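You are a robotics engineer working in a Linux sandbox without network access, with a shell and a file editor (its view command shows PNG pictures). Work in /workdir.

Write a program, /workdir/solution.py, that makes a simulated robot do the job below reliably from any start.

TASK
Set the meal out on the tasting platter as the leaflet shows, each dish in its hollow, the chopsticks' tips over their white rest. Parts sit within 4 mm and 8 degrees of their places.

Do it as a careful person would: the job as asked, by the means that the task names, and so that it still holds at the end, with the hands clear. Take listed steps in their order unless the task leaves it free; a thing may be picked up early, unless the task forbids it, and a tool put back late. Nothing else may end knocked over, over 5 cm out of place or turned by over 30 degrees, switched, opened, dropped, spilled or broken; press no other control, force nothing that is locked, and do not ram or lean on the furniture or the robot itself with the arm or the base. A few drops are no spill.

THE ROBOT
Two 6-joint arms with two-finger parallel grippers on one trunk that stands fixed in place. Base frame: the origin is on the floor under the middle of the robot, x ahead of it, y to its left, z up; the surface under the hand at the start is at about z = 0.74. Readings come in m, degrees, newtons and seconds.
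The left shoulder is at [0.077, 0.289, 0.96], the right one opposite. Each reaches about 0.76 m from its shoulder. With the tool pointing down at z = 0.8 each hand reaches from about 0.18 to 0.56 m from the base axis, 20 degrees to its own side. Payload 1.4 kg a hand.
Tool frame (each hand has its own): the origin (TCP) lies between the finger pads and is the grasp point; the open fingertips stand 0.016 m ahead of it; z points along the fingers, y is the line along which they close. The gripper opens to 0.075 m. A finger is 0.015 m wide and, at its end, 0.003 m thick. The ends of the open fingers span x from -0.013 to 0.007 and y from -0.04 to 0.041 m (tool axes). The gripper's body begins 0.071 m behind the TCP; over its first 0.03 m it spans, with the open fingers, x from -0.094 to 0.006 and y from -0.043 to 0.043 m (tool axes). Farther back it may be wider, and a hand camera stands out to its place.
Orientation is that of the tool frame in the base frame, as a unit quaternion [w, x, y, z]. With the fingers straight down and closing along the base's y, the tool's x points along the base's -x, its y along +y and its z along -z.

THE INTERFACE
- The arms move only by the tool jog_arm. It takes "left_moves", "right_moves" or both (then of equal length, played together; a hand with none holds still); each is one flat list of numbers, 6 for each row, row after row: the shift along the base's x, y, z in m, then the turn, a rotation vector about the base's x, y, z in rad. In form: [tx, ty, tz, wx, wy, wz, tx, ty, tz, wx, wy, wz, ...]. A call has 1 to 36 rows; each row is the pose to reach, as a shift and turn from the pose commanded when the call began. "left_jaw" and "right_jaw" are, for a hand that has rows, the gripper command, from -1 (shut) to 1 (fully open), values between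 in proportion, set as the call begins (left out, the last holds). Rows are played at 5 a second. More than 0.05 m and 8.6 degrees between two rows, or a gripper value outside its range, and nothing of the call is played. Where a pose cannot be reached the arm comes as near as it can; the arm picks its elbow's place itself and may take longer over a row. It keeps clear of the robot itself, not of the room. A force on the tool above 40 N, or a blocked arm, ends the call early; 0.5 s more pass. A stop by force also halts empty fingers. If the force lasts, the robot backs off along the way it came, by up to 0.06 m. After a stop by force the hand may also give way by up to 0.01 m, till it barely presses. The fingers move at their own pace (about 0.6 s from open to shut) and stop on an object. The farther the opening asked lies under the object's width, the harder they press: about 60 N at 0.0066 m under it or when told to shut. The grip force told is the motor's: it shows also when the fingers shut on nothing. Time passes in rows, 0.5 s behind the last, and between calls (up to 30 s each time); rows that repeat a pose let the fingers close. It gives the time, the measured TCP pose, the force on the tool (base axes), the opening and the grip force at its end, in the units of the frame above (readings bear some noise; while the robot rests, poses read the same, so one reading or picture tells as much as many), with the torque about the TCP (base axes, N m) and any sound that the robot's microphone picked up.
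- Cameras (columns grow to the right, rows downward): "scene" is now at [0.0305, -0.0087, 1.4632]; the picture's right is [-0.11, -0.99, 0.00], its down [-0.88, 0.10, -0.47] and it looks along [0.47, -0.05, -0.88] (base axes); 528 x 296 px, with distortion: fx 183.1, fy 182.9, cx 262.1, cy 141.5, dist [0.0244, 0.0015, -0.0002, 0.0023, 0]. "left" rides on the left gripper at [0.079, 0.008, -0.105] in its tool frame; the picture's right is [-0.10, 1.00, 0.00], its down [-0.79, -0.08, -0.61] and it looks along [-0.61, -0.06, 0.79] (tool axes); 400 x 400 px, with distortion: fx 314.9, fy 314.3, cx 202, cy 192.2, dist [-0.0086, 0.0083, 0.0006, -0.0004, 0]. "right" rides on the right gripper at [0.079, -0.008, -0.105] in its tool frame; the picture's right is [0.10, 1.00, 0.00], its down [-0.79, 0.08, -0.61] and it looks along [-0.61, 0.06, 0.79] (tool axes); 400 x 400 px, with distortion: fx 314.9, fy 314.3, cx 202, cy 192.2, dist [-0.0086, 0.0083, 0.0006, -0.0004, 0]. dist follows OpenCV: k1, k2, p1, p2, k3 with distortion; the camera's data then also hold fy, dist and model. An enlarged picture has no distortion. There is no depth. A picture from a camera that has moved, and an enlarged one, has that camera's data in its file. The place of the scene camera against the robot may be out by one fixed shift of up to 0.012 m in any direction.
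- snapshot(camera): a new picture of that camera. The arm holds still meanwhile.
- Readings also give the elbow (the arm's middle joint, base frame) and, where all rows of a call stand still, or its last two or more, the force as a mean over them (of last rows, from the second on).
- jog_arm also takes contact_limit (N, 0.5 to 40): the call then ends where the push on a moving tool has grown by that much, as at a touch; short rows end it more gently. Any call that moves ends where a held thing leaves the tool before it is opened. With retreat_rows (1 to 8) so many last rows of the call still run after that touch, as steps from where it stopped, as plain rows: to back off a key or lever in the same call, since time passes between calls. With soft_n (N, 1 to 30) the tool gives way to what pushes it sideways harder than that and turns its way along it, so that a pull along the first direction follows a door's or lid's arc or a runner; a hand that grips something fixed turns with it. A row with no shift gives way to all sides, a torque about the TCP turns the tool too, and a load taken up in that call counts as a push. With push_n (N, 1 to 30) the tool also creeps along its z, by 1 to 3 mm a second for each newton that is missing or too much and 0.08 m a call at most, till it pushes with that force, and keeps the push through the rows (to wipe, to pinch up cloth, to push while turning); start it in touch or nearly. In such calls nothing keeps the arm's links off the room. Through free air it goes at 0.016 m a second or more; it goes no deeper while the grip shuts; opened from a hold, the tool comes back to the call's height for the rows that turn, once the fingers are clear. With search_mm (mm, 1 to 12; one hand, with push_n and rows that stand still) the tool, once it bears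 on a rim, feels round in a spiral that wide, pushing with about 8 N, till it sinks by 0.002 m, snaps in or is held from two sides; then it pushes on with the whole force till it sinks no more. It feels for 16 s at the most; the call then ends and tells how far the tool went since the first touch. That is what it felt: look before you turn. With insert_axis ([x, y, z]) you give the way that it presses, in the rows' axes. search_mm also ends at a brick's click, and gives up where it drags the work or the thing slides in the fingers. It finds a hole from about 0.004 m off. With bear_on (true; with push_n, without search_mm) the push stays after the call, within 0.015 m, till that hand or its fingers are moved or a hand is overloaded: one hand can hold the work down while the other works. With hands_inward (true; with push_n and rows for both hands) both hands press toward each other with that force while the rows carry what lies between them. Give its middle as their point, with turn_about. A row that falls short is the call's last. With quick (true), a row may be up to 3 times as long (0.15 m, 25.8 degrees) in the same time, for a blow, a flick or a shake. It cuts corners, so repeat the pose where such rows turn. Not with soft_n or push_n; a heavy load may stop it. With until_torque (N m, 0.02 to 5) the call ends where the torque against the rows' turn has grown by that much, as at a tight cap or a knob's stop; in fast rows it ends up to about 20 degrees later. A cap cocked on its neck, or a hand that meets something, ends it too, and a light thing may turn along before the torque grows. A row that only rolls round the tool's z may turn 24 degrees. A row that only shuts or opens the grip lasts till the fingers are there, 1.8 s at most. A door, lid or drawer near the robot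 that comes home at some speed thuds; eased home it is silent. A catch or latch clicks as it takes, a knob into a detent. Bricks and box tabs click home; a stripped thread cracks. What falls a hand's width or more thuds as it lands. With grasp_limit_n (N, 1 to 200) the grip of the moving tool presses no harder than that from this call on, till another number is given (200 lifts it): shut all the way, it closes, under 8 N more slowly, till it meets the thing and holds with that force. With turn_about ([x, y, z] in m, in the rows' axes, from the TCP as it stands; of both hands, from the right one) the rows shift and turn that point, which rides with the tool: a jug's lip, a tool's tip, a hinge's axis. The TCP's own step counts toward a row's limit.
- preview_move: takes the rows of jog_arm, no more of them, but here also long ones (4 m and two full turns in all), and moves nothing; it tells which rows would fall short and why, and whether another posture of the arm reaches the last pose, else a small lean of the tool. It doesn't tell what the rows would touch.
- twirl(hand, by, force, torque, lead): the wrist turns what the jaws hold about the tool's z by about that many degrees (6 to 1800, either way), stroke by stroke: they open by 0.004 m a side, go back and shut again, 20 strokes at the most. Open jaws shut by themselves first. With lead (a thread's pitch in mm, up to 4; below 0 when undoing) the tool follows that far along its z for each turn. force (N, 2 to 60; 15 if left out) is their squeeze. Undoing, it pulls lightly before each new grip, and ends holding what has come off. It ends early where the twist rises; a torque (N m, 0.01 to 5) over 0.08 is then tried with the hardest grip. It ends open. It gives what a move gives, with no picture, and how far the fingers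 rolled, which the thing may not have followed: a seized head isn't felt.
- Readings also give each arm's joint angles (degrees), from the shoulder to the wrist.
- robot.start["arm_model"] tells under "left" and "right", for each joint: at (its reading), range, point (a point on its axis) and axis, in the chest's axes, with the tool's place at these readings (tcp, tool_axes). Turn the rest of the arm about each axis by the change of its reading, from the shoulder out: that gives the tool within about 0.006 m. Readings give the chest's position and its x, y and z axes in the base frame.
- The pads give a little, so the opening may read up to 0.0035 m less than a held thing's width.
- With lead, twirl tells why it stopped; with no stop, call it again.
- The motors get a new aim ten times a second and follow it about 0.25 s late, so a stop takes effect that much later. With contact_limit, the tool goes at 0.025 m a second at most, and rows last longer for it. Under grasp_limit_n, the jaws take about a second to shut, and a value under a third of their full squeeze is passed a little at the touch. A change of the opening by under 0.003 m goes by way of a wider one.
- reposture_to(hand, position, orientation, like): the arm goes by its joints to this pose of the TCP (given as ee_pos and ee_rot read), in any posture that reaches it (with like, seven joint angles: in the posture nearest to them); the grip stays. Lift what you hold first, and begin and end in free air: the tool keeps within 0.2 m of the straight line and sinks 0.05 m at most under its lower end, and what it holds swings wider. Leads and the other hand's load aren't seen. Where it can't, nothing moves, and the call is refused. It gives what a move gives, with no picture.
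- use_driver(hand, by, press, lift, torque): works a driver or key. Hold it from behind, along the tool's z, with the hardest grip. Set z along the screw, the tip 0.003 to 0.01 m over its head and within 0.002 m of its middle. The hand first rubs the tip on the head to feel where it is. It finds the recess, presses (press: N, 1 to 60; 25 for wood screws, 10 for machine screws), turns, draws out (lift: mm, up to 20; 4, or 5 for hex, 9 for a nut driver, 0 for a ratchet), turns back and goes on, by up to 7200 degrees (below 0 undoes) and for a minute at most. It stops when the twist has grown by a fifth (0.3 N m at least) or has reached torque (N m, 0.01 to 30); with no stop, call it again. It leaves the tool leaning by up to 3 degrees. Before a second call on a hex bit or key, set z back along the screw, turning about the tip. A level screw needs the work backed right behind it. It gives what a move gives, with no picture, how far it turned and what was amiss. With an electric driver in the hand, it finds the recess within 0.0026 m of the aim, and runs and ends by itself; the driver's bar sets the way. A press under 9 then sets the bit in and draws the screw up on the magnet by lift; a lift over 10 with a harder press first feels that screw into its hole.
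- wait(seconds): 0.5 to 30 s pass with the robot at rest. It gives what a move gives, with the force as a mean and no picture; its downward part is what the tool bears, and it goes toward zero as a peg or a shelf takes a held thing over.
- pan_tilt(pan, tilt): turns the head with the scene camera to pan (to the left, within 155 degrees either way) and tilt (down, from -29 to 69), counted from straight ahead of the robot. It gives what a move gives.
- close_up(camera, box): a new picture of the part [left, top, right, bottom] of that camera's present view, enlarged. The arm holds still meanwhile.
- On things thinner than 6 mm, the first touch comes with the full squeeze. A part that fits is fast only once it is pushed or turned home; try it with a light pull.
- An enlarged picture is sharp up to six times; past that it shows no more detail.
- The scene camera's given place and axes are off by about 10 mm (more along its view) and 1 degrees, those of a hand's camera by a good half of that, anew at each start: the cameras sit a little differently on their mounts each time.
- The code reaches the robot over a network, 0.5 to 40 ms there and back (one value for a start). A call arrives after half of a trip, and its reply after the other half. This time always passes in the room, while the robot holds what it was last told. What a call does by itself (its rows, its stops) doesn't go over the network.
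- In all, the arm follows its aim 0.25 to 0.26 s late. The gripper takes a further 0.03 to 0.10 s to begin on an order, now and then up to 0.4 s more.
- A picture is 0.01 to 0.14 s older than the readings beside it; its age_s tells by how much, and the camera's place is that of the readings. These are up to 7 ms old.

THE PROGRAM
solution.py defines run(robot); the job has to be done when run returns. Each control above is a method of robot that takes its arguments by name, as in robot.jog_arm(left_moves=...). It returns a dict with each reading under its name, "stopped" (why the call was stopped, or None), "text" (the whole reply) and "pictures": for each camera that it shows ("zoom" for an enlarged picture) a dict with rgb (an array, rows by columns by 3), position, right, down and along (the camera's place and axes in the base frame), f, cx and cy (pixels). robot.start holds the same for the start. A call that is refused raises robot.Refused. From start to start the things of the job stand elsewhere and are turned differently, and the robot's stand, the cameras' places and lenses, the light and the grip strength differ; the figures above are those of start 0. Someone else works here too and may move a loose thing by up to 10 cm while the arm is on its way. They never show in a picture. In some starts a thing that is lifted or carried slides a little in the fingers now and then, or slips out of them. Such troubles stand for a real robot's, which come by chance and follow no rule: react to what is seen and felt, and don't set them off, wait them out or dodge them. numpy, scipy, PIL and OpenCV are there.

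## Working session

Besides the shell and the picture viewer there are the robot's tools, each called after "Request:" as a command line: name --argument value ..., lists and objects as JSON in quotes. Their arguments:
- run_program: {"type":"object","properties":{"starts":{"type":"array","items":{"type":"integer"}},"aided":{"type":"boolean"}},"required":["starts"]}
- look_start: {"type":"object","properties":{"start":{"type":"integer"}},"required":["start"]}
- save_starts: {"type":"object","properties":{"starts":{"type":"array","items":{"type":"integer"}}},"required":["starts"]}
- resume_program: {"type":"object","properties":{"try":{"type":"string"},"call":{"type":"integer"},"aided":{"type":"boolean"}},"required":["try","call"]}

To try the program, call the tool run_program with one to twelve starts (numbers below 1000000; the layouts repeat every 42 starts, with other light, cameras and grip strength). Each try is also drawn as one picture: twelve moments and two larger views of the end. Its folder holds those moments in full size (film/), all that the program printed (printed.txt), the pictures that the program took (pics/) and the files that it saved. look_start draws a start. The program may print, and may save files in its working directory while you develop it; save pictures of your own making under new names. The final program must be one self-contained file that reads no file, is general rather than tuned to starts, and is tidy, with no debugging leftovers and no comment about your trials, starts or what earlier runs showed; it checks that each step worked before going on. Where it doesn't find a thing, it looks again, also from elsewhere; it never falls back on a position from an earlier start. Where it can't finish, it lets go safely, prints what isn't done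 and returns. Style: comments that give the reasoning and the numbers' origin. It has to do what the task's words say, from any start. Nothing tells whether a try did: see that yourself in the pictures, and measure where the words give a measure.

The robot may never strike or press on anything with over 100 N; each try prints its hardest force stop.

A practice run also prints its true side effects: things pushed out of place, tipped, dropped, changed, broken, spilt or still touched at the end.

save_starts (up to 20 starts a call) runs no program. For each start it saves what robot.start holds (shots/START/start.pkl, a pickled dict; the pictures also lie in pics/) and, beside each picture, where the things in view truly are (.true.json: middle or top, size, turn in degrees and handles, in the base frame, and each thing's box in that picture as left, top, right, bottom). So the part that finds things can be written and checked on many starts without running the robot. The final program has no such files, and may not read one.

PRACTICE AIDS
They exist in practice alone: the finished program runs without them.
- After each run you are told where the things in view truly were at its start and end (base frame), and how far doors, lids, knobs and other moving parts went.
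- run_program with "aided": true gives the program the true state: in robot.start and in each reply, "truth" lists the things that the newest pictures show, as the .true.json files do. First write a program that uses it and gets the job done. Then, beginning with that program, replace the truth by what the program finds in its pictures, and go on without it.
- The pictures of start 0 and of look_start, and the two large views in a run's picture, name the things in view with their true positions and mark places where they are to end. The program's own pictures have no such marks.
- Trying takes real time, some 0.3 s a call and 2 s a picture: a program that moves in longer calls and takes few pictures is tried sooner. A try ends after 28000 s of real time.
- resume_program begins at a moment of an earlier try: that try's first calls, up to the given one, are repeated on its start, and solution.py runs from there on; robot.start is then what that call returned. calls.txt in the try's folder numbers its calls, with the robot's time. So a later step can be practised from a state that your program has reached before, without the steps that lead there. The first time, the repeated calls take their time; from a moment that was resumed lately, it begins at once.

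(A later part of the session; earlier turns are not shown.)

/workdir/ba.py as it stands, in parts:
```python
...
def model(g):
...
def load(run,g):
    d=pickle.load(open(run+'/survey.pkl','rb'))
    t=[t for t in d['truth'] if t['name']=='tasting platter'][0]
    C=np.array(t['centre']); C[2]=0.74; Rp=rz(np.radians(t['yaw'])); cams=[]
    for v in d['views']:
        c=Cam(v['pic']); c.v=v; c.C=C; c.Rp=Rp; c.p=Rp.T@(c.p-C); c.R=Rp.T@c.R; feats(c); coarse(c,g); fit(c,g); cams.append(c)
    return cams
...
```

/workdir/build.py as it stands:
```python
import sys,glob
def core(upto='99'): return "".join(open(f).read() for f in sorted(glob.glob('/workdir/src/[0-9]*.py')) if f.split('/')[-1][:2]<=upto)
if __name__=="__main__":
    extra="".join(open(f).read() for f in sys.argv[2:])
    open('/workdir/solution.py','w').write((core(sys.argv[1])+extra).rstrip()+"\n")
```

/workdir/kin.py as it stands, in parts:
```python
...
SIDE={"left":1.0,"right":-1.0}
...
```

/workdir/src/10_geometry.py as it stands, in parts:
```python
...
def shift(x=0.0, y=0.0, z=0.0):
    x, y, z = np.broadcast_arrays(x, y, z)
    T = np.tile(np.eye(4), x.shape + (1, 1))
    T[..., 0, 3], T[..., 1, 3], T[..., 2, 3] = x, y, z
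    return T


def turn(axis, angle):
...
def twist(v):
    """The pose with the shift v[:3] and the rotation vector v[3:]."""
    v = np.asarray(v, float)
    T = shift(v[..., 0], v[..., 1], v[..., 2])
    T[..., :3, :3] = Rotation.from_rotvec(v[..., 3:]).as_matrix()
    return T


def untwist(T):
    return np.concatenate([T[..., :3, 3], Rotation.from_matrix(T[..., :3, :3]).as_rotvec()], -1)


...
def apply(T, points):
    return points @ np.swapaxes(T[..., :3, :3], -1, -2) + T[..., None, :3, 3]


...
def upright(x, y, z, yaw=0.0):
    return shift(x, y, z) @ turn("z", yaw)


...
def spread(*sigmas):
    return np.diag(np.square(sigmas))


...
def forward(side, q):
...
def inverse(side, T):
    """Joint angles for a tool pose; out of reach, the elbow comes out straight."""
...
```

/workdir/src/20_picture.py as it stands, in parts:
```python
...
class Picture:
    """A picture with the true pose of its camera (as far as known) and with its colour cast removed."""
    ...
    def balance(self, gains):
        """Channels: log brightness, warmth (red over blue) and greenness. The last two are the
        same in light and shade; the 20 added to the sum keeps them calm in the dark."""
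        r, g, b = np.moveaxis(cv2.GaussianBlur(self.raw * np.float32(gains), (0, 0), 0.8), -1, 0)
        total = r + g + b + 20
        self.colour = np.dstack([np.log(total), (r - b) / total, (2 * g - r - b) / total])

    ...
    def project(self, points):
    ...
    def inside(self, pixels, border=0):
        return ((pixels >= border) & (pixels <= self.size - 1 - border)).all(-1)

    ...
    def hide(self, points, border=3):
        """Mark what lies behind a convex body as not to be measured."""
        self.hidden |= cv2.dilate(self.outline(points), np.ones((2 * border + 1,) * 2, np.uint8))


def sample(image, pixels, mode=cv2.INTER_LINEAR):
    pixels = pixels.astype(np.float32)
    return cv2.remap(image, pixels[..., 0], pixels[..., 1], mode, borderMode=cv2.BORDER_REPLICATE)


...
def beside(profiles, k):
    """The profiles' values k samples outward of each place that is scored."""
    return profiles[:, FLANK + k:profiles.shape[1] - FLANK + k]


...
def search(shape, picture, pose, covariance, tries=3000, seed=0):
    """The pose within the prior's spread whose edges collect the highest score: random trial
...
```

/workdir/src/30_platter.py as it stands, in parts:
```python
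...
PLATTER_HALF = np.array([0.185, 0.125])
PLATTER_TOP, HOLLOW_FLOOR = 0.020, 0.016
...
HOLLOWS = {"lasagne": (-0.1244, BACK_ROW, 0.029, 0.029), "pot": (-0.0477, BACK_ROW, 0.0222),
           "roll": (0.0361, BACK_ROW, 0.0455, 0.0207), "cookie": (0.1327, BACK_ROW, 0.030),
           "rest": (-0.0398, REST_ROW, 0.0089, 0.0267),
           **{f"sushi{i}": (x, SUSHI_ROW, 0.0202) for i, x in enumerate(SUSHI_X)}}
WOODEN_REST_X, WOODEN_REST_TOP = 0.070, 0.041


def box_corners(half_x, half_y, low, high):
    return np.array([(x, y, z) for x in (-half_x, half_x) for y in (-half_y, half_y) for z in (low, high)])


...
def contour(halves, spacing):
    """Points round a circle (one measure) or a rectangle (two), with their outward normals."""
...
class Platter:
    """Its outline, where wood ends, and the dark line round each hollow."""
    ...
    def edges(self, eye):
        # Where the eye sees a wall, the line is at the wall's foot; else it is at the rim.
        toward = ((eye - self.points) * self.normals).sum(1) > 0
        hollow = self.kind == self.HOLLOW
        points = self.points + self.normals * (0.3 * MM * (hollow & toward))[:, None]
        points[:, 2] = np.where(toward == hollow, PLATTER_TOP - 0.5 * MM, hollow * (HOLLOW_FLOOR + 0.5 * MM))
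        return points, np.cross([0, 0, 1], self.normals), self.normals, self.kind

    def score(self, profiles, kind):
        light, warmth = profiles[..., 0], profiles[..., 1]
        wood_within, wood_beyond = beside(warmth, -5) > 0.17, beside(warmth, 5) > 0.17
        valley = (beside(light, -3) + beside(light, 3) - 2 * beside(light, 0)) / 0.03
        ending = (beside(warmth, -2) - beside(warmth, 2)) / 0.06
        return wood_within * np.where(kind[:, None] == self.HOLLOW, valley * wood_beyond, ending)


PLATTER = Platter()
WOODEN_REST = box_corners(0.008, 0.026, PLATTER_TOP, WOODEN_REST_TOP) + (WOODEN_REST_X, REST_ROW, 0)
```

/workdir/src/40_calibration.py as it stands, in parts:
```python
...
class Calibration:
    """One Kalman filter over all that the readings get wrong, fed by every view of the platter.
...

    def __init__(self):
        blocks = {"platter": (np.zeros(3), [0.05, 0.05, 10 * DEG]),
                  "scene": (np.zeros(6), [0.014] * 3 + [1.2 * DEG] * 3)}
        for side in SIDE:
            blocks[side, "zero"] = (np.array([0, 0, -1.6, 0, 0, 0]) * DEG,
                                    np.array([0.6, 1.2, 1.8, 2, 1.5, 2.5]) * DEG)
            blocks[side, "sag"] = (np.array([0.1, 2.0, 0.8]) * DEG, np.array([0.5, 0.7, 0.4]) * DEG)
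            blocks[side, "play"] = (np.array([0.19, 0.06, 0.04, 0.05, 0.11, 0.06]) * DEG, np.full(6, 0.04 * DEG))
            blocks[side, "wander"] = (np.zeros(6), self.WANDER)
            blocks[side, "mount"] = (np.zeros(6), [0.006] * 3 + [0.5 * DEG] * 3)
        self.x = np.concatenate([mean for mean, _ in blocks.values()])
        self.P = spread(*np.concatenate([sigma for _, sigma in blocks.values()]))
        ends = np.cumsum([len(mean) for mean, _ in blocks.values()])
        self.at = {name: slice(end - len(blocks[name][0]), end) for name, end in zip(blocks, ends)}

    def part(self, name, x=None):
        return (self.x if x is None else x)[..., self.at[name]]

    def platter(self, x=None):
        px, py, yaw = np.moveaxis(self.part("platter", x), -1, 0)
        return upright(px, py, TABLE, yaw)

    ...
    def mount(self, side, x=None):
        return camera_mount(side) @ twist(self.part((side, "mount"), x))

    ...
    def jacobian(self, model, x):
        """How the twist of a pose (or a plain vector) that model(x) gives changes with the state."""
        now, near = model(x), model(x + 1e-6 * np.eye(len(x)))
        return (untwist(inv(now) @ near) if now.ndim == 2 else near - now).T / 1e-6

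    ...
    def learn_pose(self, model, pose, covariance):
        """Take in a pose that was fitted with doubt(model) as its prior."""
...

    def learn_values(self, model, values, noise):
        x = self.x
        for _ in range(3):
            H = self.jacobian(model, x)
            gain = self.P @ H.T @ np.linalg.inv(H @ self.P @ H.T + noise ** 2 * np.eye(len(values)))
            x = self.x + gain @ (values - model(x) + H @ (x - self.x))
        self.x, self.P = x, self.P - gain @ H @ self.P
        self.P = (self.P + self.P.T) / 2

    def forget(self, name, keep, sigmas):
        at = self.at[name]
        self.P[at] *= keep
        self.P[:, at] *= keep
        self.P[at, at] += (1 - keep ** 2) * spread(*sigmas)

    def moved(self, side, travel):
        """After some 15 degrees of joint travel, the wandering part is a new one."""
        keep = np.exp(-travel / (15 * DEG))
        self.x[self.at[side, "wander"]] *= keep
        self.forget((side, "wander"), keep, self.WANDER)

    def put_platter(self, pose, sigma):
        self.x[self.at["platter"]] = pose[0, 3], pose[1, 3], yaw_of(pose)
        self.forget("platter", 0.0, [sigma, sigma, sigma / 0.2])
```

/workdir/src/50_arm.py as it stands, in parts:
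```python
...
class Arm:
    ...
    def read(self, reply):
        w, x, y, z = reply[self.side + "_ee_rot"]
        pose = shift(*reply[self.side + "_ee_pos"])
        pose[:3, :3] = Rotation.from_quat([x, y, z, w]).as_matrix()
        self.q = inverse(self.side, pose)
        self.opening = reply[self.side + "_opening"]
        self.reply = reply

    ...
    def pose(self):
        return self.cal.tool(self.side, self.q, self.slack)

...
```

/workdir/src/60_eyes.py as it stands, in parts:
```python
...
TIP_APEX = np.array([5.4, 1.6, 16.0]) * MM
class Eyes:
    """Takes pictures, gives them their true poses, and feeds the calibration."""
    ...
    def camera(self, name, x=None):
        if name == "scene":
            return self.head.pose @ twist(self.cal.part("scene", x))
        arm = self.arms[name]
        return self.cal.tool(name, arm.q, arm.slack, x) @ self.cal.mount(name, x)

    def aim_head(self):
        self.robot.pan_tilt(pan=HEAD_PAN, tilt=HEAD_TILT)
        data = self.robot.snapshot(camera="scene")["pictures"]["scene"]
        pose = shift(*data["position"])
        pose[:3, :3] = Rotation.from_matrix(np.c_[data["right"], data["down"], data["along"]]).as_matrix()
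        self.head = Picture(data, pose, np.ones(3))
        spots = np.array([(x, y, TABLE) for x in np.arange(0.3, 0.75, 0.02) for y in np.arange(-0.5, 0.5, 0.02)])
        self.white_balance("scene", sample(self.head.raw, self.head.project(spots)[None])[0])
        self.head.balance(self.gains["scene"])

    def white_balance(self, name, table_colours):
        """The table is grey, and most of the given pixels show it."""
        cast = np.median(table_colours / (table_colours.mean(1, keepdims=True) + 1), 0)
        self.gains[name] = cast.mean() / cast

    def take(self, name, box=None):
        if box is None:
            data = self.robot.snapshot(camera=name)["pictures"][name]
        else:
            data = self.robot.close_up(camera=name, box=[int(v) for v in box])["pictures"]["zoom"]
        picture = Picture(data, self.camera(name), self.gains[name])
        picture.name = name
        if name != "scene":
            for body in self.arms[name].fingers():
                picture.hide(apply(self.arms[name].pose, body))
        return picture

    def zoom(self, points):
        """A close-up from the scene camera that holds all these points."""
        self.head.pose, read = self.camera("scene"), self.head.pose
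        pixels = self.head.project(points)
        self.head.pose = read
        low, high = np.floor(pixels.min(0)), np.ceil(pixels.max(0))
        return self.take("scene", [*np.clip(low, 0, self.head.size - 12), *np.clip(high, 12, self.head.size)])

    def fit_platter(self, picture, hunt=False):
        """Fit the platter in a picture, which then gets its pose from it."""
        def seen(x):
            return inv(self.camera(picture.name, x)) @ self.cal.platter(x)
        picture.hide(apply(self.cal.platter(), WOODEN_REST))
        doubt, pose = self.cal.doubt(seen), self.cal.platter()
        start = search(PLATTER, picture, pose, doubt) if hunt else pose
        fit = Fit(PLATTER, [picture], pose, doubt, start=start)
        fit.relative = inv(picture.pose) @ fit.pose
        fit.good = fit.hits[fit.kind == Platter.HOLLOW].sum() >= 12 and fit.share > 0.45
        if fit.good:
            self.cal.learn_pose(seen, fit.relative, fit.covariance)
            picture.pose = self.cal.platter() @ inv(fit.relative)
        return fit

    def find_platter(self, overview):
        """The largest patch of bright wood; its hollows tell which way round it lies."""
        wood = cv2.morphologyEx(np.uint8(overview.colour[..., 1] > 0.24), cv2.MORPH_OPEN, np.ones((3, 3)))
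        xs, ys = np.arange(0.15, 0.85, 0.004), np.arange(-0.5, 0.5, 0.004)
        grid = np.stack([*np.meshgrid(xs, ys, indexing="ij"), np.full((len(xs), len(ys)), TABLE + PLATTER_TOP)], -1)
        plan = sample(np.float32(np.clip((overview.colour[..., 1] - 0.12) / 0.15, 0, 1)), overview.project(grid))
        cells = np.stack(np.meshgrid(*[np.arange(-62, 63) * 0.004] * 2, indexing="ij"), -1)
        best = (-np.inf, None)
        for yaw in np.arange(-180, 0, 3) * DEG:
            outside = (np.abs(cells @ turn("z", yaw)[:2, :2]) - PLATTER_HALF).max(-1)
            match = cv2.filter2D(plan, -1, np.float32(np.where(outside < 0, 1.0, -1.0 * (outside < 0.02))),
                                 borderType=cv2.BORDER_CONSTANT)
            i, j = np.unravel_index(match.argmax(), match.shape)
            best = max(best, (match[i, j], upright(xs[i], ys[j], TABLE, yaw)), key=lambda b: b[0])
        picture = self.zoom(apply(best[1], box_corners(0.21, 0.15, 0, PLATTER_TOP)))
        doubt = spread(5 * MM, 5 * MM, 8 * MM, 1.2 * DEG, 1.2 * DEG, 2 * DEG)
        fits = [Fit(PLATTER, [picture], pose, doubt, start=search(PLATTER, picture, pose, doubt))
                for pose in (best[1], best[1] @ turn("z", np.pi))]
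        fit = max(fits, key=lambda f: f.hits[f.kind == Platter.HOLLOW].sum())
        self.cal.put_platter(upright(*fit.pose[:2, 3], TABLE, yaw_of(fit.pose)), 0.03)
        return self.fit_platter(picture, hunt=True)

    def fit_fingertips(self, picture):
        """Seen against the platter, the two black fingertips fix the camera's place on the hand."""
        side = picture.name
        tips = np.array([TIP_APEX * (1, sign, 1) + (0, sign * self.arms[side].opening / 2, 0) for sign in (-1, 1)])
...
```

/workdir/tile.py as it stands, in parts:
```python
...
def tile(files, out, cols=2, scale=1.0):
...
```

```bash
cd /workdir && cat tile.py && python3 -c "
import pickle,numpy as np,cv2
from tile import tile
ims=[]
for st in (0,3):
    d=pickle.load(open(f'runs/006_start{st}/survey.pkl','rb'))
    ims+=[d['scene']['rgb'],d['zooms'][0]['rgb']]
    print(d['scene'].keys(), d['zooms'][0]['f'], d['scene']['f'])
tile(ims,'my/a.png',2,1.5)
for t in d['truth']: print(t)
"
```

```text
import sys, cv2, numpy as np
def tile(files, out, cols=2, scale=1.0):
    ims=[cv2.imread(f) if isinstance(f,str) else f for f in files]
    ims=[cv2.resize(i,None,fx=scale,fy=scale,interpolation=cv2.INTER_CUBIC if scale>1 else cv2.INTER_AREA) if scale!=1 else i for i in ims]
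    h=max(i.shape[0] for i in ims); w=max(i.shape[1] for i in ims)
    rows=(len(ims)+cols-1)//cols
    o=np.zeros((rows*h,cols*w,3),np.uint8)
    for k,i in enumerate(ims):
        if i.ndim==2: i=cv2.cvtColor(i,cv2.COLOR_GRAY2BGR)
        o[(k//cols)*h:(k//cols)*h+i.shape[0],(k%cols)*w:(k%cols)*w+i.shape[1]]=i
    cv2.imwrite(out,o)
if __name__=="__main__":
    tile(sys.argv[4:],sys.argv[1],int(sys.argv[2]),float(sys.argv[3]))
dict_keys(['position', 'right', 'down', 'along', 'f', 'cx', 'cy', 'fy', 'dist', 'model', 'age_s', 'rgb']) 868.5 183.1
dict_keys(['position', 'right', 'down', 'along', 'f', 'cx', 'cy', 'fy', 'dist', 'model', 'age_s', 'rgb']) 857.2 249.3
{'name': 'tasting platter', 'centre': [0.489, -0.007, 0.76], 'size': [0.37, 0.25, 0.041], 'yaw': -93.0, 'tilt': 0, 'foot_top_z': [0.74, 0.781]}
{'name': 'nori sushi piece', 'centre': [0.447, 0.479, 0.752], 'size': [0.038, 0.038, 0.025], 'yaw': -106.0, 'tilt': 0, 'foot_top_z': [0.74, 0.765]}
{'name': 'cucumber sushi piece', 'centre': [0.291, 0.432, 0.752], 'size': [0.038, 0.038, 0.025], 'yaw': 8.0, 'tilt': 0, 'foot_top_z': [0.74, 0.765]}
{'name': 'sesame sushi piece', 'centre': [0.537, 0.439, 0.752], 'size': [0.038, 0.038, 0.025], 'yaw': -179.0, 'tilt': 0, 'foot_top_z': [0.74, 0.765]}
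{'name': 'sesame sushi piece', 'centre': [0.366, 0.31, 0.756], 'size': [0.038, 0.038, 0.025], 'yaw': -27.0, 'tilt': 0, 'foot_top_z': [0.744, 0.769]}
{'name': 'nori sushi piece', 'centre': [0.613, 0.292, 0.752], 'size': [0.038, 0.038, 0.025], 'yaw': 6.0, 'tilt': 0, 'foot_top_z': [0.74, 0.765]}
{'name': 'cucumber sushi piece', 'centre': [0.65, 0.395, 0.752], 'size': [0.038, 0.038, 0.025], 'yaw': -53.0, 'tilt': 0, 'foot_top_z': [0.74, 0.765]}
{'name': 'lasagne square', 'centre': [0.359, -0.449, 0.758], 'size': [0.054, 0.054, 0.036], 'yaw': 99.0, 'tilt': 0, 'foot_top_z': [0.74, 0.776]}
{'name': 'peanut sauce pot', 'centre': [0.471, -0.488, 0.756], 'size': [0.055, 0.055, 0.033], 'yaw': 150.0, 'tilt': 0, 'foot_top_z': [0.74, 0.773]}
{'name': 'mint summer roll', 'centre': [0.603, -0.267, 0.759], 'size': [0.092, 0.042, 0.036], 'yaw': 131.0, 'tilt': 1, 'foot_top_z': [0.74, 0.778]}
{'name': 'small cookie sandwich', 'centre': [0.474, -0.343, 0.761], 'size': [0.057, 0.057, 0.034], 'yaw': 177.0, 'tilt': 0, 'foot_top_z': [0.744, 0.778]}
{'name': 'chopstick rest', 'centre': [0.32, -0.103, 0.751], 'size': [0.016, 0.052, 0.022], 'yaw': -27.0, 'tilt': 0, 'foot_top_z': [0.74, 0.762]}
{'name': 'red chopstick', 'centre': [0.292, 0.077, 0.761], 'size': [0.21, 0.006, 0.006], 'yaw': -94.0, 'tilt': 0, 'foot_top_z': [0.758, 0.764]}
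{'name': 'red chopstick', 'centre': [0.316, 0.076, 0.761], 'size': [0.21, 0.006, 0.006], 'yaw': -94.0, 'tilt': 0, 'foot_top_z': [0.758, 0.764]}
```

View /workdir/my/a.png

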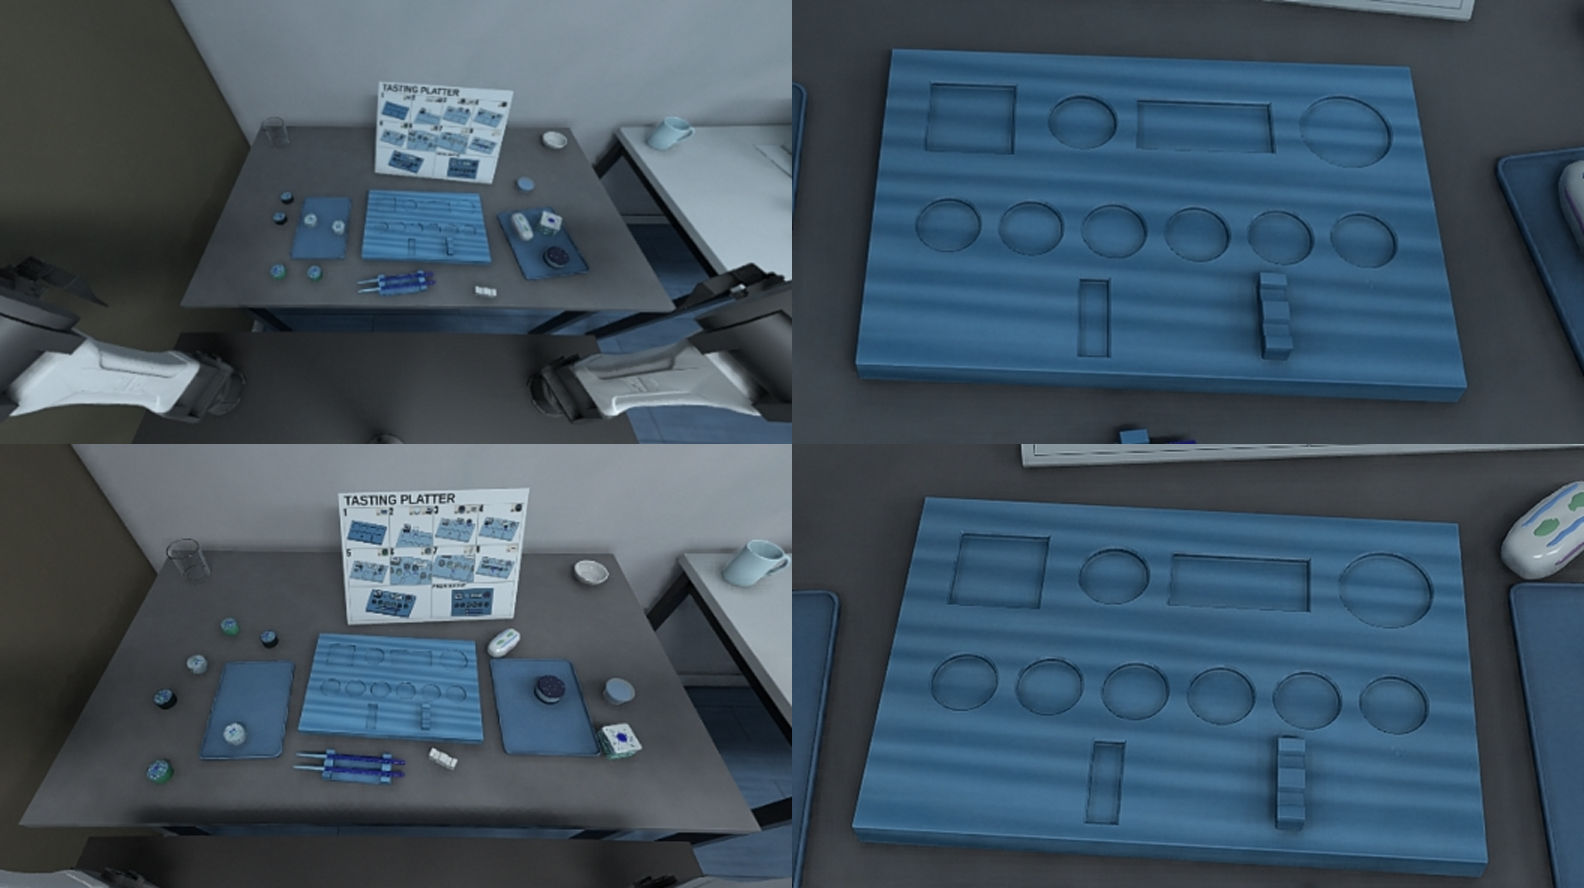

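```bash
cd /workdir && sed -i 's/cv2.imread(f) if isinstance(f,str) else f for f in files/cv2.imread(f) if isinstance(f,str) else (np.ascontiguousarray(f[...,::-1]) if f.ndim==3 else f) for f in files/' tile.py && cat > dbg.py <<'EOF'
import numpy as np, cv2
from tile import tile
def draw_fit(fit, k=0, scale=2):
    e=fit.edges[k]; pic=e.picture
    im=cv2.resize(np.uint8(pic.raw),None,fx=scale,fy=scale,interpolation=cv2.INTER_CUBIC)
    n0=sum(len(x.local) for x in fit.edges[:k])
    P=pic.project(e.local@fit.pose[:3,:3].T+fit.pose[:3,3]) if False else e.pixels
    for p,h in zip(P,fit.hits[n0:]):
        cv2.circle(im,tuple(int(v) for v in np.round((p+0.5)*scale-0.5)),1,(0,255,0) if h else (255,0,255),-1)
    return im
def draw_pts(pic,pts,scale=2,im=None,col=(0,255,255)):
    if im is None: im=cv2.resize(np.uint8(pic.raw),None,fx=scale,fy=scale,interpolation=cv2.INTER_CUBIC)
    for p in pic.project(pts): cv2.circle(im,tuple(int(v) for v in np.round((np.clip(p,-9999,9999)+0.5)*scale-0.5)),1,col,-1)
    return im
EOF
cat > t.py <<'EOF'
import build,pickle,time,sys
from dbg import *
exec(build.core())
np.set_printoptions(precision=2,suppress=True,linewidth=200)
class Fake:
    def __init__(s,d): s.d=d; s.start=d['views'][0]['r']
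    def pan_tilt(s,**k): pass
    def snapshot(s,camera): return {'pictures':{camera:s.d['scene'] if camera=='scene' else s.pic}}
    def close_up(s,camera,box): return {'pictures':{'zoom':s.d['zooms'][0]}}
ims=[]
for st in (0,3):
    d=pickle.load(open(f'runs/006_start{st}/survey.pkl','rb')); rb=Fake(d); cal=Calibration(); arms={h:Arm(rb,h,cal) for h in SIDE}; eyes=Eyes(rb,cal,arms)
    z=d['zooms'][0]; print({k:v for k,v in z.items() if k!='rgb'}); print({k:v for k,v in d['scene'].items() if k!='rgb'})
    eyes.aim_head(); t=time.time(); f=eyes.find_platter(eyes.take('scene')); print(eyes.gains['scene'],f.good,f.share,cal.x[:9]*1e3,time.time()-t)
    ims.append(draw_fit(f,0,1.5))
tile(ims,'my/a.png',2,1)
EOF
python3 t.py
```

```text
{'position': array([ 0.04, -0.  ,  1.47]), 'right': array([-0., -1., -0.]), 'down': array([-0.82,  0.  , -0.57]), 'along': array([ 0.57,  0.  , -0.82]), 'f': 868.5, 'cx': 142.5, 'cy': 102.8, 'age_s': 0.069}
{'position': array([ 0.04, -0.  ,  1.47]), 'right': array([-0., -1., -0.]), 'down': array([-0.82,  0.  , -0.57]), 'along': array([ 0.57,  0.  , -0.82]), 'f': 183.1, 'cx': 262.1, 'cy': 141.5, 'fy': 182.9, 'dist': array([ 0.02,  0.  , -0.  ,  0.  ,  0.  ]), 'model': 'radial', 'age_s': 0.096}
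[0.89 0.99 1.15] True 0.667741935483871 [  512.43  -102.56 -1608.93    -0.98    -0.59    -3.07     9.15     5.99    -5.08] 1.5051064491271973
{'position': array([ 0.04, -0.  ,  1.47]), 'right': array([-0., -1.,  0.]), 'down': array([-0.82,  0.  , -0.57]), 'along': array([ 0.57, -0.  , -0.82]), 'f': 857.2, 'cx': 258.0, 'cy': 87.9, 'age_s': 0.102}
{'position': array([ 0.04, -0.  ,  1.47]), 'right': array([-0., -1.,  0.]), 'down': array([-0.82,  0.  , -0.57]), 'along': array([ 0.57, -0.  , -0.82]), 'f': 249.3, 'cx': 262.1, 'cy': 141.5, 'fy': 249.1, 'dist': array([ 0.02,  0.  , -0.  ,  0.  ,  0.  ]), 'model': 'radial', 'age_s': 0.105}
[0.89 0.99 1.15] False 0.2048 [  467.71    -0.56 -1631.54     0.       0.       0.       0.       0.       0.  ] 1.4439668655395508
```

View /workdir/my/a.png

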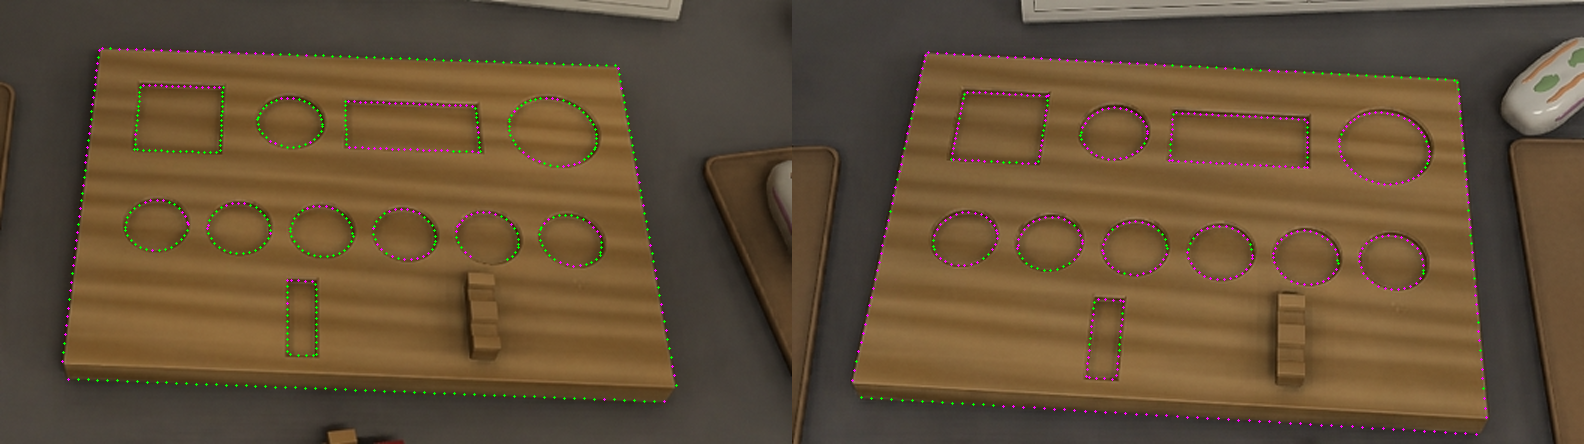

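```bash
cd /workdir && python3 -c "
import pickle,numpy as np,cv2
from tile import tile
ims=[]
for st in (0,3):
    d=pickle.load(open(f'runs/006_start{st}/survey.pkl','rb'))
    j=d['jaws']
    ims+=[j[4]['pic']['rgb'],j[2]['pic']['rgb'],j[9]['pic']['rgb'],j[7]['zoom']['rgb']]
tile(ims,'my/a.png',4,1)
"
```

```text
(no output)
```

View /workdir/my/a.png

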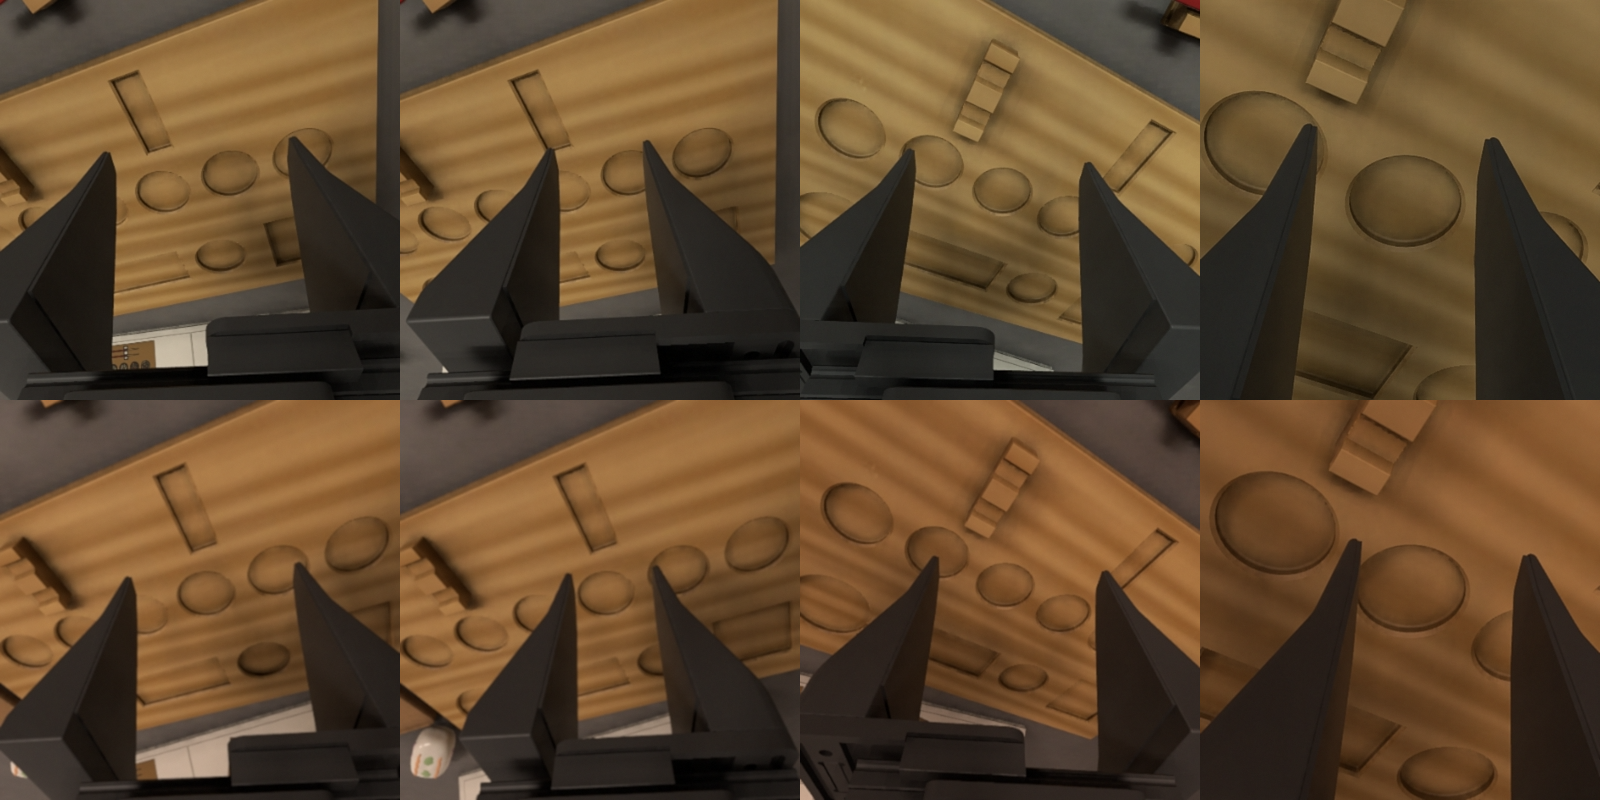

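```bash
cd /workdir && ls shots/0 shots/0/pics && cat > t2.py <<'EOF'
import build,pickle,json,glob
exec(build.core())
np.set_printoptions(precision=2,suppress=True,linewidth=200)
for st in range(20):
    s=pickle.load(open(f'shots/{st}/start.pkl','rb')); data=s['pictures']['scene']
    tr=json.load(open(glob.glob(f'shots/{st}/pics/*scene.true.json')[0]))
    tr=tr if isinstance(tr,list) else tr.get('things',tr)
    pl=[t for t in tr if t['name']=='tasting platter'][0]
    pose=shift(*data['position']); pose[:3,:3]=np.c_[data['right'],data['down'],data['along']]
    pic=Picture(data,pose,np.ones(3))
    spots=np.array([(x, y, TABLE) for x in np.arange(0.3, 0.75, 0.02) for y in np.arange(-0.5, 0.5, 0.02)])
    c=sample(pic.raw,pic.project(spots)[None])[0]; t=np.median(c/(c.mean(1,keepdims=True)+1),0)
    P=upright(*pl['centre'][:2],TABLE,pl['yaw']*DEG)
    w=sample(pic.raw,pic.project(apply(P,np.array([(x,y,0.02) for x in np.arange(-.15,.15,.01) for y in np.arange(-.1,.1,.01)])))[None])[0]
    wc=np.median(w/(w.mean(1,keepdims=True)+1),0)
    b=wc/t; print(st,np.median(c,0),t,np.median(w,0),wc,b/b.mean())
EOF
python3 t2.py
```

```text
shots/0:
pics
start.pkl

shots/0/pics:
000_left.json
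000_left.png
000_left.true.json
000_right.json
000_right.png
000_right.true.json
000_scene.json
000_scene.png
000_scene.true.json
0 [87.77 75.98 58.68] [1.09 1.   0.87] [142.46 105.71  58.91] [1.38 1.02 0.57] [1.28 1.04 0.67]
1 [82.52 72.73 57.39] [1.04 0.99 0.93] [127.86  98.38  59.46] [1.32 1.03 0.63] [1.28 1.04 0.68]
2 [96.91 80.57 58.39] [1.13 0.97 0.86] [138.3   97.43  56.02] [1.4  0.99 0.57] [1.27 1.05 0.68]
3 [95.65 82.63 65.43] [1.09 0.99 0.87] [147.98 112.82  67.28] [1.34 1.02 0.61] [1.25 1.04 0.71]
4 [78.48 75.24 67.45] [1.   0.98 0.97] [126.38  99.9   63.85] [1.29 1.02 0.66] [1.29 1.04 0.67]
5 [92.05 76.59 56.8 ] [1.08 0.97 0.9 ] [120.39  86.56  51.55] [1.35 0.99 0.62] [1.27 1.04 0.7 ]
6 [96.08 84.77 69.07] [1.1  0.99 0.88] [164.37 123.54  71.51] [1.36 1.02 0.59] [1.26 1.05 0.69]
7 [66.58 61.73 52.75] [1.02 0.98 0.95] [106.16  82.54  51.02] [1.3  1.02 0.65] [1.28 1.04 0.68]
8 [77.27 63.   46.69] [1.1  0.98 0.86] [121.08  87.07  49.84] [1.37 1.   0.6 ] [1.26 1.04 0.7 ]
9 [94.73 81.88 70.15] [1.05 0.98 0.93] [111.37  83.27  54.65] [1.31 1.   0.66] [1.25 1.03 0.71]
10 [75.68 69.45 58.07] [1.02 0.98 0.95] [125.68  98.14  62.7 ] [1.29 1.02 0.66] [1.27 1.04 0.69]
11 [85.18 72.38 56.52] [1.03 0.99 0.93] [118.67  91.    54.04] [1.3  1.02 0.64] [1.27 1.04 0.69]
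12 [83.88 70.85 49.61] [1.08 0.99 0.88] [119.68  87.29  48.46] [1.35 1.01 0.6 ] [1.27 1.04 0.69]
13 [86.73 72.4  53.47] [1.1  0.97 0.88] [114.3   81.07  45.89] [1.37 1.   0.6 ] [1.27 1.04 0.69]
14 [74.9  66.56 52.21] [1.02 1.01 0.92] [104.61  83.69  49.89] [1.29 1.04 0.63] [1.27 1.04 0.69]
15 [96.6  84.   71.69] [1.06 0.98 0.92] [148.2  110.78  68.62] [1.32 1.01 0.64] [1.26 1.04 0.7 ]
16 [95.68 74.55 57.84] [1.08 0.98 0.89] [139.03 101.64  59.17] [1.34 1.01 0.62] [1.26 1.04 0.7 ]
17 [90.48 77.29 59.55] [1.06 0.98 0.92] [113.73  85.14  53.4 ] [1.32 1.   0.64] [1.26 1.03 0.71]
18 [103.94  82.3   61.41] [1.07 0.99 0.9 ] [131.81  97.73  57.45] [1.33 1.01 0.63] [1.26 1.04 0.7 ]
19 [92.2 76.7 60.1] [1.06 0.98 0.92] [133.32  98.25  57.17] [1.33 1.01 0.63] [1.27 1.04 0.69]
```

```bash
cd /workdir && python3 - <<'EOF'
import re
p='src/30_platter.py'; s=open(p).read()
s=s.replace('''    def __init__(self):
        parts = [contour(PLATTER_HALF, 6 * MM)] + [contour(h[2:], 4 * MM) for h in HOLLOWS.values()]
        middles = [(0, 0, 0)] + [(*h[:2], 0) for h in HOLLOWS.values()]''','''    def __init__(self, hollows):
        parts = [contour(PLATTER_HALF, 6 * MM)] + [contour(h[2:], 4 * MM) for h in hollows]
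        middles = [(0, 0, 0)] + [(*h[:2], 0) for h in hollows]''')
s=s.replace("beside(warmth, -5) > 0.17, beside(warmth, 5) > 0.17","beside(warmth, -5) > 0.11, beside(warmth, 5) > 0.11")
s=s.replace("(beside(warmth, -2) - beside(warmth, 2)) / 0.06","(beside(warmth, -2) - beside(warmth, 2)) / 0.045")
s=s.replace("PLATTER = Platter()","PLATTER, PLATTER_OUTLINE = Platter(HOLLOWS.values()), Platter([])")
s=s.replace("WOODEN_REST_X, WOODEN_REST_TOP = 0.070, 0.041","WOODEN_REST_X, WOODEN_REST_TOP = 0.070, 0.041\nWOOD = np.array([1.28, 1.04, 0.68])       # its colour where the table is plain grey: warmth 0.19")
open(p,'w').write(s)
p='src/60_eyes.py'; s=open(p).read()
a=s.index("        spots = np.array([(x, y, TABLE)"); b=s.index("    def take(")
s=s[:a]+'''        spots = np.array([(x, y, TABLE) for x in np.arange(0.3, 0.75, 0.02) for y in np.arange(-0.5, 0.5, 0.02)])
        self.white_balance("scene", self.head, spots, np.ones(3))

    def white_balance(self, name, picture, spots, colour):
        """Most of these spots have that colour."""
        pixels = picture.project(spots)
        pixels = pixels[picture.inside(pixels)]
        pixels = pixels[sample(picture.hidden, pixels[None], cv2.INTER_NEAREST)[0] == 0]
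        seen = sample(picture.raw, pixels[None])[0]
        gains = colour / np.median(seen / (seen.mean(1, keepdims=True) + 1), 0)
        self.gains[name] = gains / gains.mean()
        picture.balance(self.gains[name])

    def balance_on_wood(self, picture):
        spots = np.array([(x, y, PLATTER_TOP) for x in np.arange(-0.15, 0.16, 0.01) for y in np.arange(-0.1, 0.11, 0.01)])
        self.white_balance(picture.name, picture, apply(self.cal.platter(), spots), WOOD)

'''+s[b:]
a=s.index("    def fit_platter(")
s=s[:a]+'''    def fit_platter(self, picture, hunt=False):
        """Fit the platter in a picture, which then gets its pose from it."""
        def seen(x):
            return inv(self.camera(picture.name, x)) @ self.cal.platter(x)
        pose = picture.pose @ seen(self.cal.x)
        picture.hide(apply(pose, WOODEN_REST))
        doubt, starts = self.cal.doubt(seen), [pose]
        if hunt:
            rough = Fit(PLATTER_OUTLINE, [picture], pose, doubt, reaches=(40, 20, 10, 5))
            starts = [search(PLATTER, picture, pose, doubt), rough.pose,
                      search(PLATTER, picture, rough.pose, 4 * rough.covariance)]
        fit = max((Fit(PLATTER, [picture], pose, doubt, start=start) for start in starts), key=lambda f: f.share)
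        fit.good = fit.hits[fit.kind == Platter.HOLLOW].sum() >= 12 and fit.share > 0.55
        if fit.good:
            relative = inv(picture.pose) @ fit.pose
            self.cal.learn_pose(seen, relative, fit.covariance)
            picture.pose = self.cal.platter() @ inv(relative)
        return fit

    def find_platter(self):
        """The largest patch of wood in the overview; its hollows tell which way round it lies."""
        overview = self.take("scene")
        xs, ys = np.arange(0.15, 0.85, 0.004), np.arange(-0.5, 0.5, 0.004)
        grid = np.stack([*np.meshgrid(xs, ys, indexing="ij"), np.full((len(xs), len(ys)), TABLE + PLATTER_TOP)], -1)
        plan = sample(np.float32(np.clip((overview.colour[..., 1] - 0.06) / 0.12, 0, 1)), overview.project(grid))
        cells = np.stack(np.meshgrid(*[np.arange(-62, 63) * 0.004] * 2, indexing="ij"), -1)
        best, pose = -np.inf, None
        for yaw in np.arange(-180, 0, 3) * DEG:
            outside = (np.abs(cells @ turn("z", yaw)[:2, :2]) - PLATTER_HALF).max(-1)
            template = np.float32(np.where(outside < 0, 1.0, -1.0 * (outside < 0.02)))
            match = cv2.filter2D(plan, -1, template, borderType=cv2.BORDER_CONSTANT)
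            i, j = np.unravel_index(match.argmax(), match.shape)
            if match[i, j] > best:
                best, pose = match[i, j], upright(xs[i], ys[j], TABLE, yaw)
        picture = self.zoom(apply(pose, box_corners(0.21, 0.15, 0, PLATTER_TOP)))
        doubt = spread(15 * MM, 15 * MM, 15 * MM, 1.5 * DEG, 1.5 * DEG, 3 * DEG)
        pose = Fit(PLATTER_OUTLINE, [picture], pose, doubt, reaches=(25, 15, 8, 4)).pose
        fit = max((Fit(PLATTER, [picture], way, doubt) for way in (pose, pose @ turn("z", np.pi))),
                  key=lambda f: f.share)
        self.cal.put_platter(fit.pose, 0.03)
        return self.fit_platter(picture, hunt=True)

    def fit_fingertips(self, picture):
        """Seen against the platter, the two black fingertips fix the camera's place on the hand."""
        side = picture.name
        tips = np.array([TIP_APEX * (1, sign, 1) + (0, sign * self.arms[side].opening / 2, 0) for sign in (-1, 1)])

        def rays(x):
            d = apply(inv(self.cal.mount(side, x)), tips)
            return (d[..., :2] / d[..., 2:]).reshape(*d.shape[:-2], 4)

        red = cv2.GaussianBlur(picture.raw[..., 0], (0, 0), 0.6)
        found = []
        for u, v in np.round(rays(self.cal.x).reshape(2, 2) * picture.focal + picture.centre).astype(int):
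            left, top = max(u - 50, 0), max(v - 50, 0)
            patch = red[top:v + 70, left:u + 50]
            dark = patch < np.mean(np.percentile(patch, (5, 65)))
            # The opening rubs out the hollows' dark lines; the tip's last pixels are grown back.
            core = cv2.morphologyEx(np.uint8(dark), cv2.MORPH_OPEN, cv2.getStructuringElement(cv2.MORPH_ELLIPSE, (5, 5)))
            _, labels, stats, _ = cv2.connectedComponentsWithStats(core)
            if len(stats) < 2:
                return False
            finger = cv2.dilate(np.uint8(labels == 1 + stats[1:, cv2.CC_STAT_AREA].argmax()), np.ones((3, 3)))
            rows, columns = np.nonzero(finger & dark)
            end = rows <= rows.min() + 2
            if rows.min() == 0 or np.ptp(columns[end]) > 9 or np.ptp(columns[rows <= rows.min() + 10]) > 16:
                return False
            found.append((left + columns[end].mean(), top + rows.min() - 0.5))
        self.found = np.array(found)
        found = ((np.array(found) - picture.centre) / picture.focal).ravel()
        return self.cal.learn_values(rays, found, 0.7 / picture.focal[0])
'''
open(p,'w').write(s)
p='src/40_calibration.py'; s=open(p).read()
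s=s.replace('''    def learn_values(self, model, values, noise):
        x = self.x
        for _ in range(3):
            H = self.jacobian(model, x)
            gain = self.P @ H.T @ np.linalg.inv(H @ self.P @ H.T + noise ** 2 * np.eye(len(values)))
            x = self.x + gain @ (values - model(x) + H @ (x - self.x))
        self.x, self.P = x, self.P - gain @ H @ self.P
        self.P = (self.P + self.P.T) / 2
''','''    def learn_values(self, model, values, noise):
        """Take in measured values, unless they lie over five sigma from what is expected."""
        x = self.x
        for _ in range(3):
            H = self.jacobian(model, x)
            weight = np.linalg.inv(H @ self.P @ H.T + noise ** 2 * np.eye(len(values)))
            surprise = values - model(x) + H @ (x - self.x)
            gain = self.P @ H.T @ weight
            x = self.x + gain @ surprise
        if surprise @ weight @ surprise > 25:
            return False
        self.x, self.P = x, self.P - gain @ H @ self.P
        self.P = (self.P + self.P.T) / 2
        return True
''')
open(p,'w').write(s)
EOF
cat > t.py <<'EOF'
import build,pickle,time,sys
from dbg import *
exec(build.core())
np.set_printoptions(precision=2,suppress=True,linewidth=200)
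class Fake:
    def __init__(s,d): s.d=d; s.start=d['views'][0]['r']
    def pan_tilt(s,**k): pass
    def snapshot(s,camera): return {'pictures':{camera:s.d['scene'] if camera=='scene' else s.pic}}
    def close_up(s,camera,box): return {'pictures':{'zoom':s.d['zooms'][0]}}
ims=[]
for st in (0,3):
    d=pickle.load(open(f'runs/006_start{st}/survey.pkl','rb')); rb=Fake(d); cal=Calibration(); arms={h:Arm(rb,h,cal) for h in SIDE}; eyes=Eyes(rb,cal,arms)
    eyes.aim_head(); t=time.time(); f=eyes.find_platter(); print(eyes.gains['scene'],f.good,f.share,cal.x[:9]*1e3,time.time()-t)
    ims.append(draw_fit(f,0,1.5))
    for h in SIDE:
        arm=arms[h]; prev=None
        for v in [v for v in d['jaws'] if v['h']==h][::-1][:4]:
            arm.read(v['r']); rb.pic=v['pic']; pic=eyes.take(h); eyes.balance_on_wood(pic); ok=eyes.fit_fingertips(pic); print(h,ok,eyes.found.ravel(),cal.part((h,'mount'))*1e3,eyes.gains[h])
        for i,v in enumerate([v for v in d['views'] if v['h']==h]):
            q0=arm.q; p0=forward(h,q0); arm.read(v['r']); rb.pic=v['pic']; cal.moved(h,1)
            p=forward(h,arm.q); arm.slack=np.clip((arm.q-inverse(h,p@twist(0.2*untwist(inv(p)@p0))))/(0.4*DEG),-1,1)
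            t=time.time(); pic=eyes.take(h); before=pic.pose@shift(z=.15); f=eyes.fit_platter(pic,hunt=i<4)
            if i<7 or i%6==0 or not f.good: print(h,i,f.good,round(f.share,2),f.hits.sum(),((pic.pose@shift(z=.15))[:3,3]-before[:3,3])*1e3,round(time.time()-t,2))
        for k in ('zero','sag','play'): print('  ',k,cal.part((h,k))/DEG)
        print('   mount',cal.part((h,'mount'))*1e3,'platter',cal.x[:2]*1e3,cal.x[2]/DEG)
tile(ims,'my/a.png',2,1)
EOF
python3 t.py
```

```text
[0.88 0.98 1.14] True 0.9774193548387097 [  510.69  -103.88 -1609.02    -1.34     1.02    -0.63     8.94     8.29    -7.15] 1.433131217956543Traceback (most recent call last):
  File "/workdir/t.py", line 18, in <module>
    arm.read(v['r']); rb.pic=v['pic']; pic=eyes.take(h); eyes.balance_on_wood(pic); ok=eyes.fit_fingertips(pic); print(h,ok,eyes.found.ravel(),cal.part((h,'mount'))*1e3,eyes.gains[h])
                                                                                                                            ^^^^^^^^^^
AttributeError: 'Eyes' object has no attribute 'found'
```

```bash
cd /workdir && cat > t2.py <<'EOF'
import build,pickle,time,sys
from dbg import *
exec(build.core())
ims=[]
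for st in (0,3):
    d=pickle.load(open(f'runs/006_start{st}/survey.pkl','rb'))
    for j in (4,9):
        im=d['jaws'][j]['pic']['rgb']
        red=cv2.GaussianBlur(np.float32(im[...,0]),(0,0),0.6)
        for u,v in ((110,160),(290,155)):
            patch=red[v-50:v+70,u-50:u+50]; dark=patch<np.mean(np.percentile(patch,(5,65)))
            print(np.percentile(patch,(5,20,40,65,90)))
            core = cv2.morphologyEx(np.uint8(dark), cv2.MORPH_OPEN, cv2.getStructuringElement(cv2.MORPH_ELLIPSE, (5, 5)))
            ims.append(np.uint8(dark*100+core*150))
tile(ims,'my/a.png',8,2)
EOF
python3 t2.py
```

```text
[ 30.86043911  43.68631973 133.42779846 146.33178482 159.30219727]
[ 40.75696564  49.25006332 106.82236786 129.49474945 149.99872131]
[ 36.25028076  44.56292953 121.0045578  135.87224197 152.20835876]
[ 43.22415295  93.69624634 137.23355103 147.6470108  160.41701508]
[ 41.33674831 130.14354858 148.99913635 157.94360352 168.16313019]
[ 43.59806385  97.88049774 120.61828003 140.92600327 156.42106628]
[ 40.67638206  51.76773529 106.93612061 119.75172005 135.79962616]
[ 42.59402046 122.09100189 144.61972046 154.27841339 165.36347046]
```

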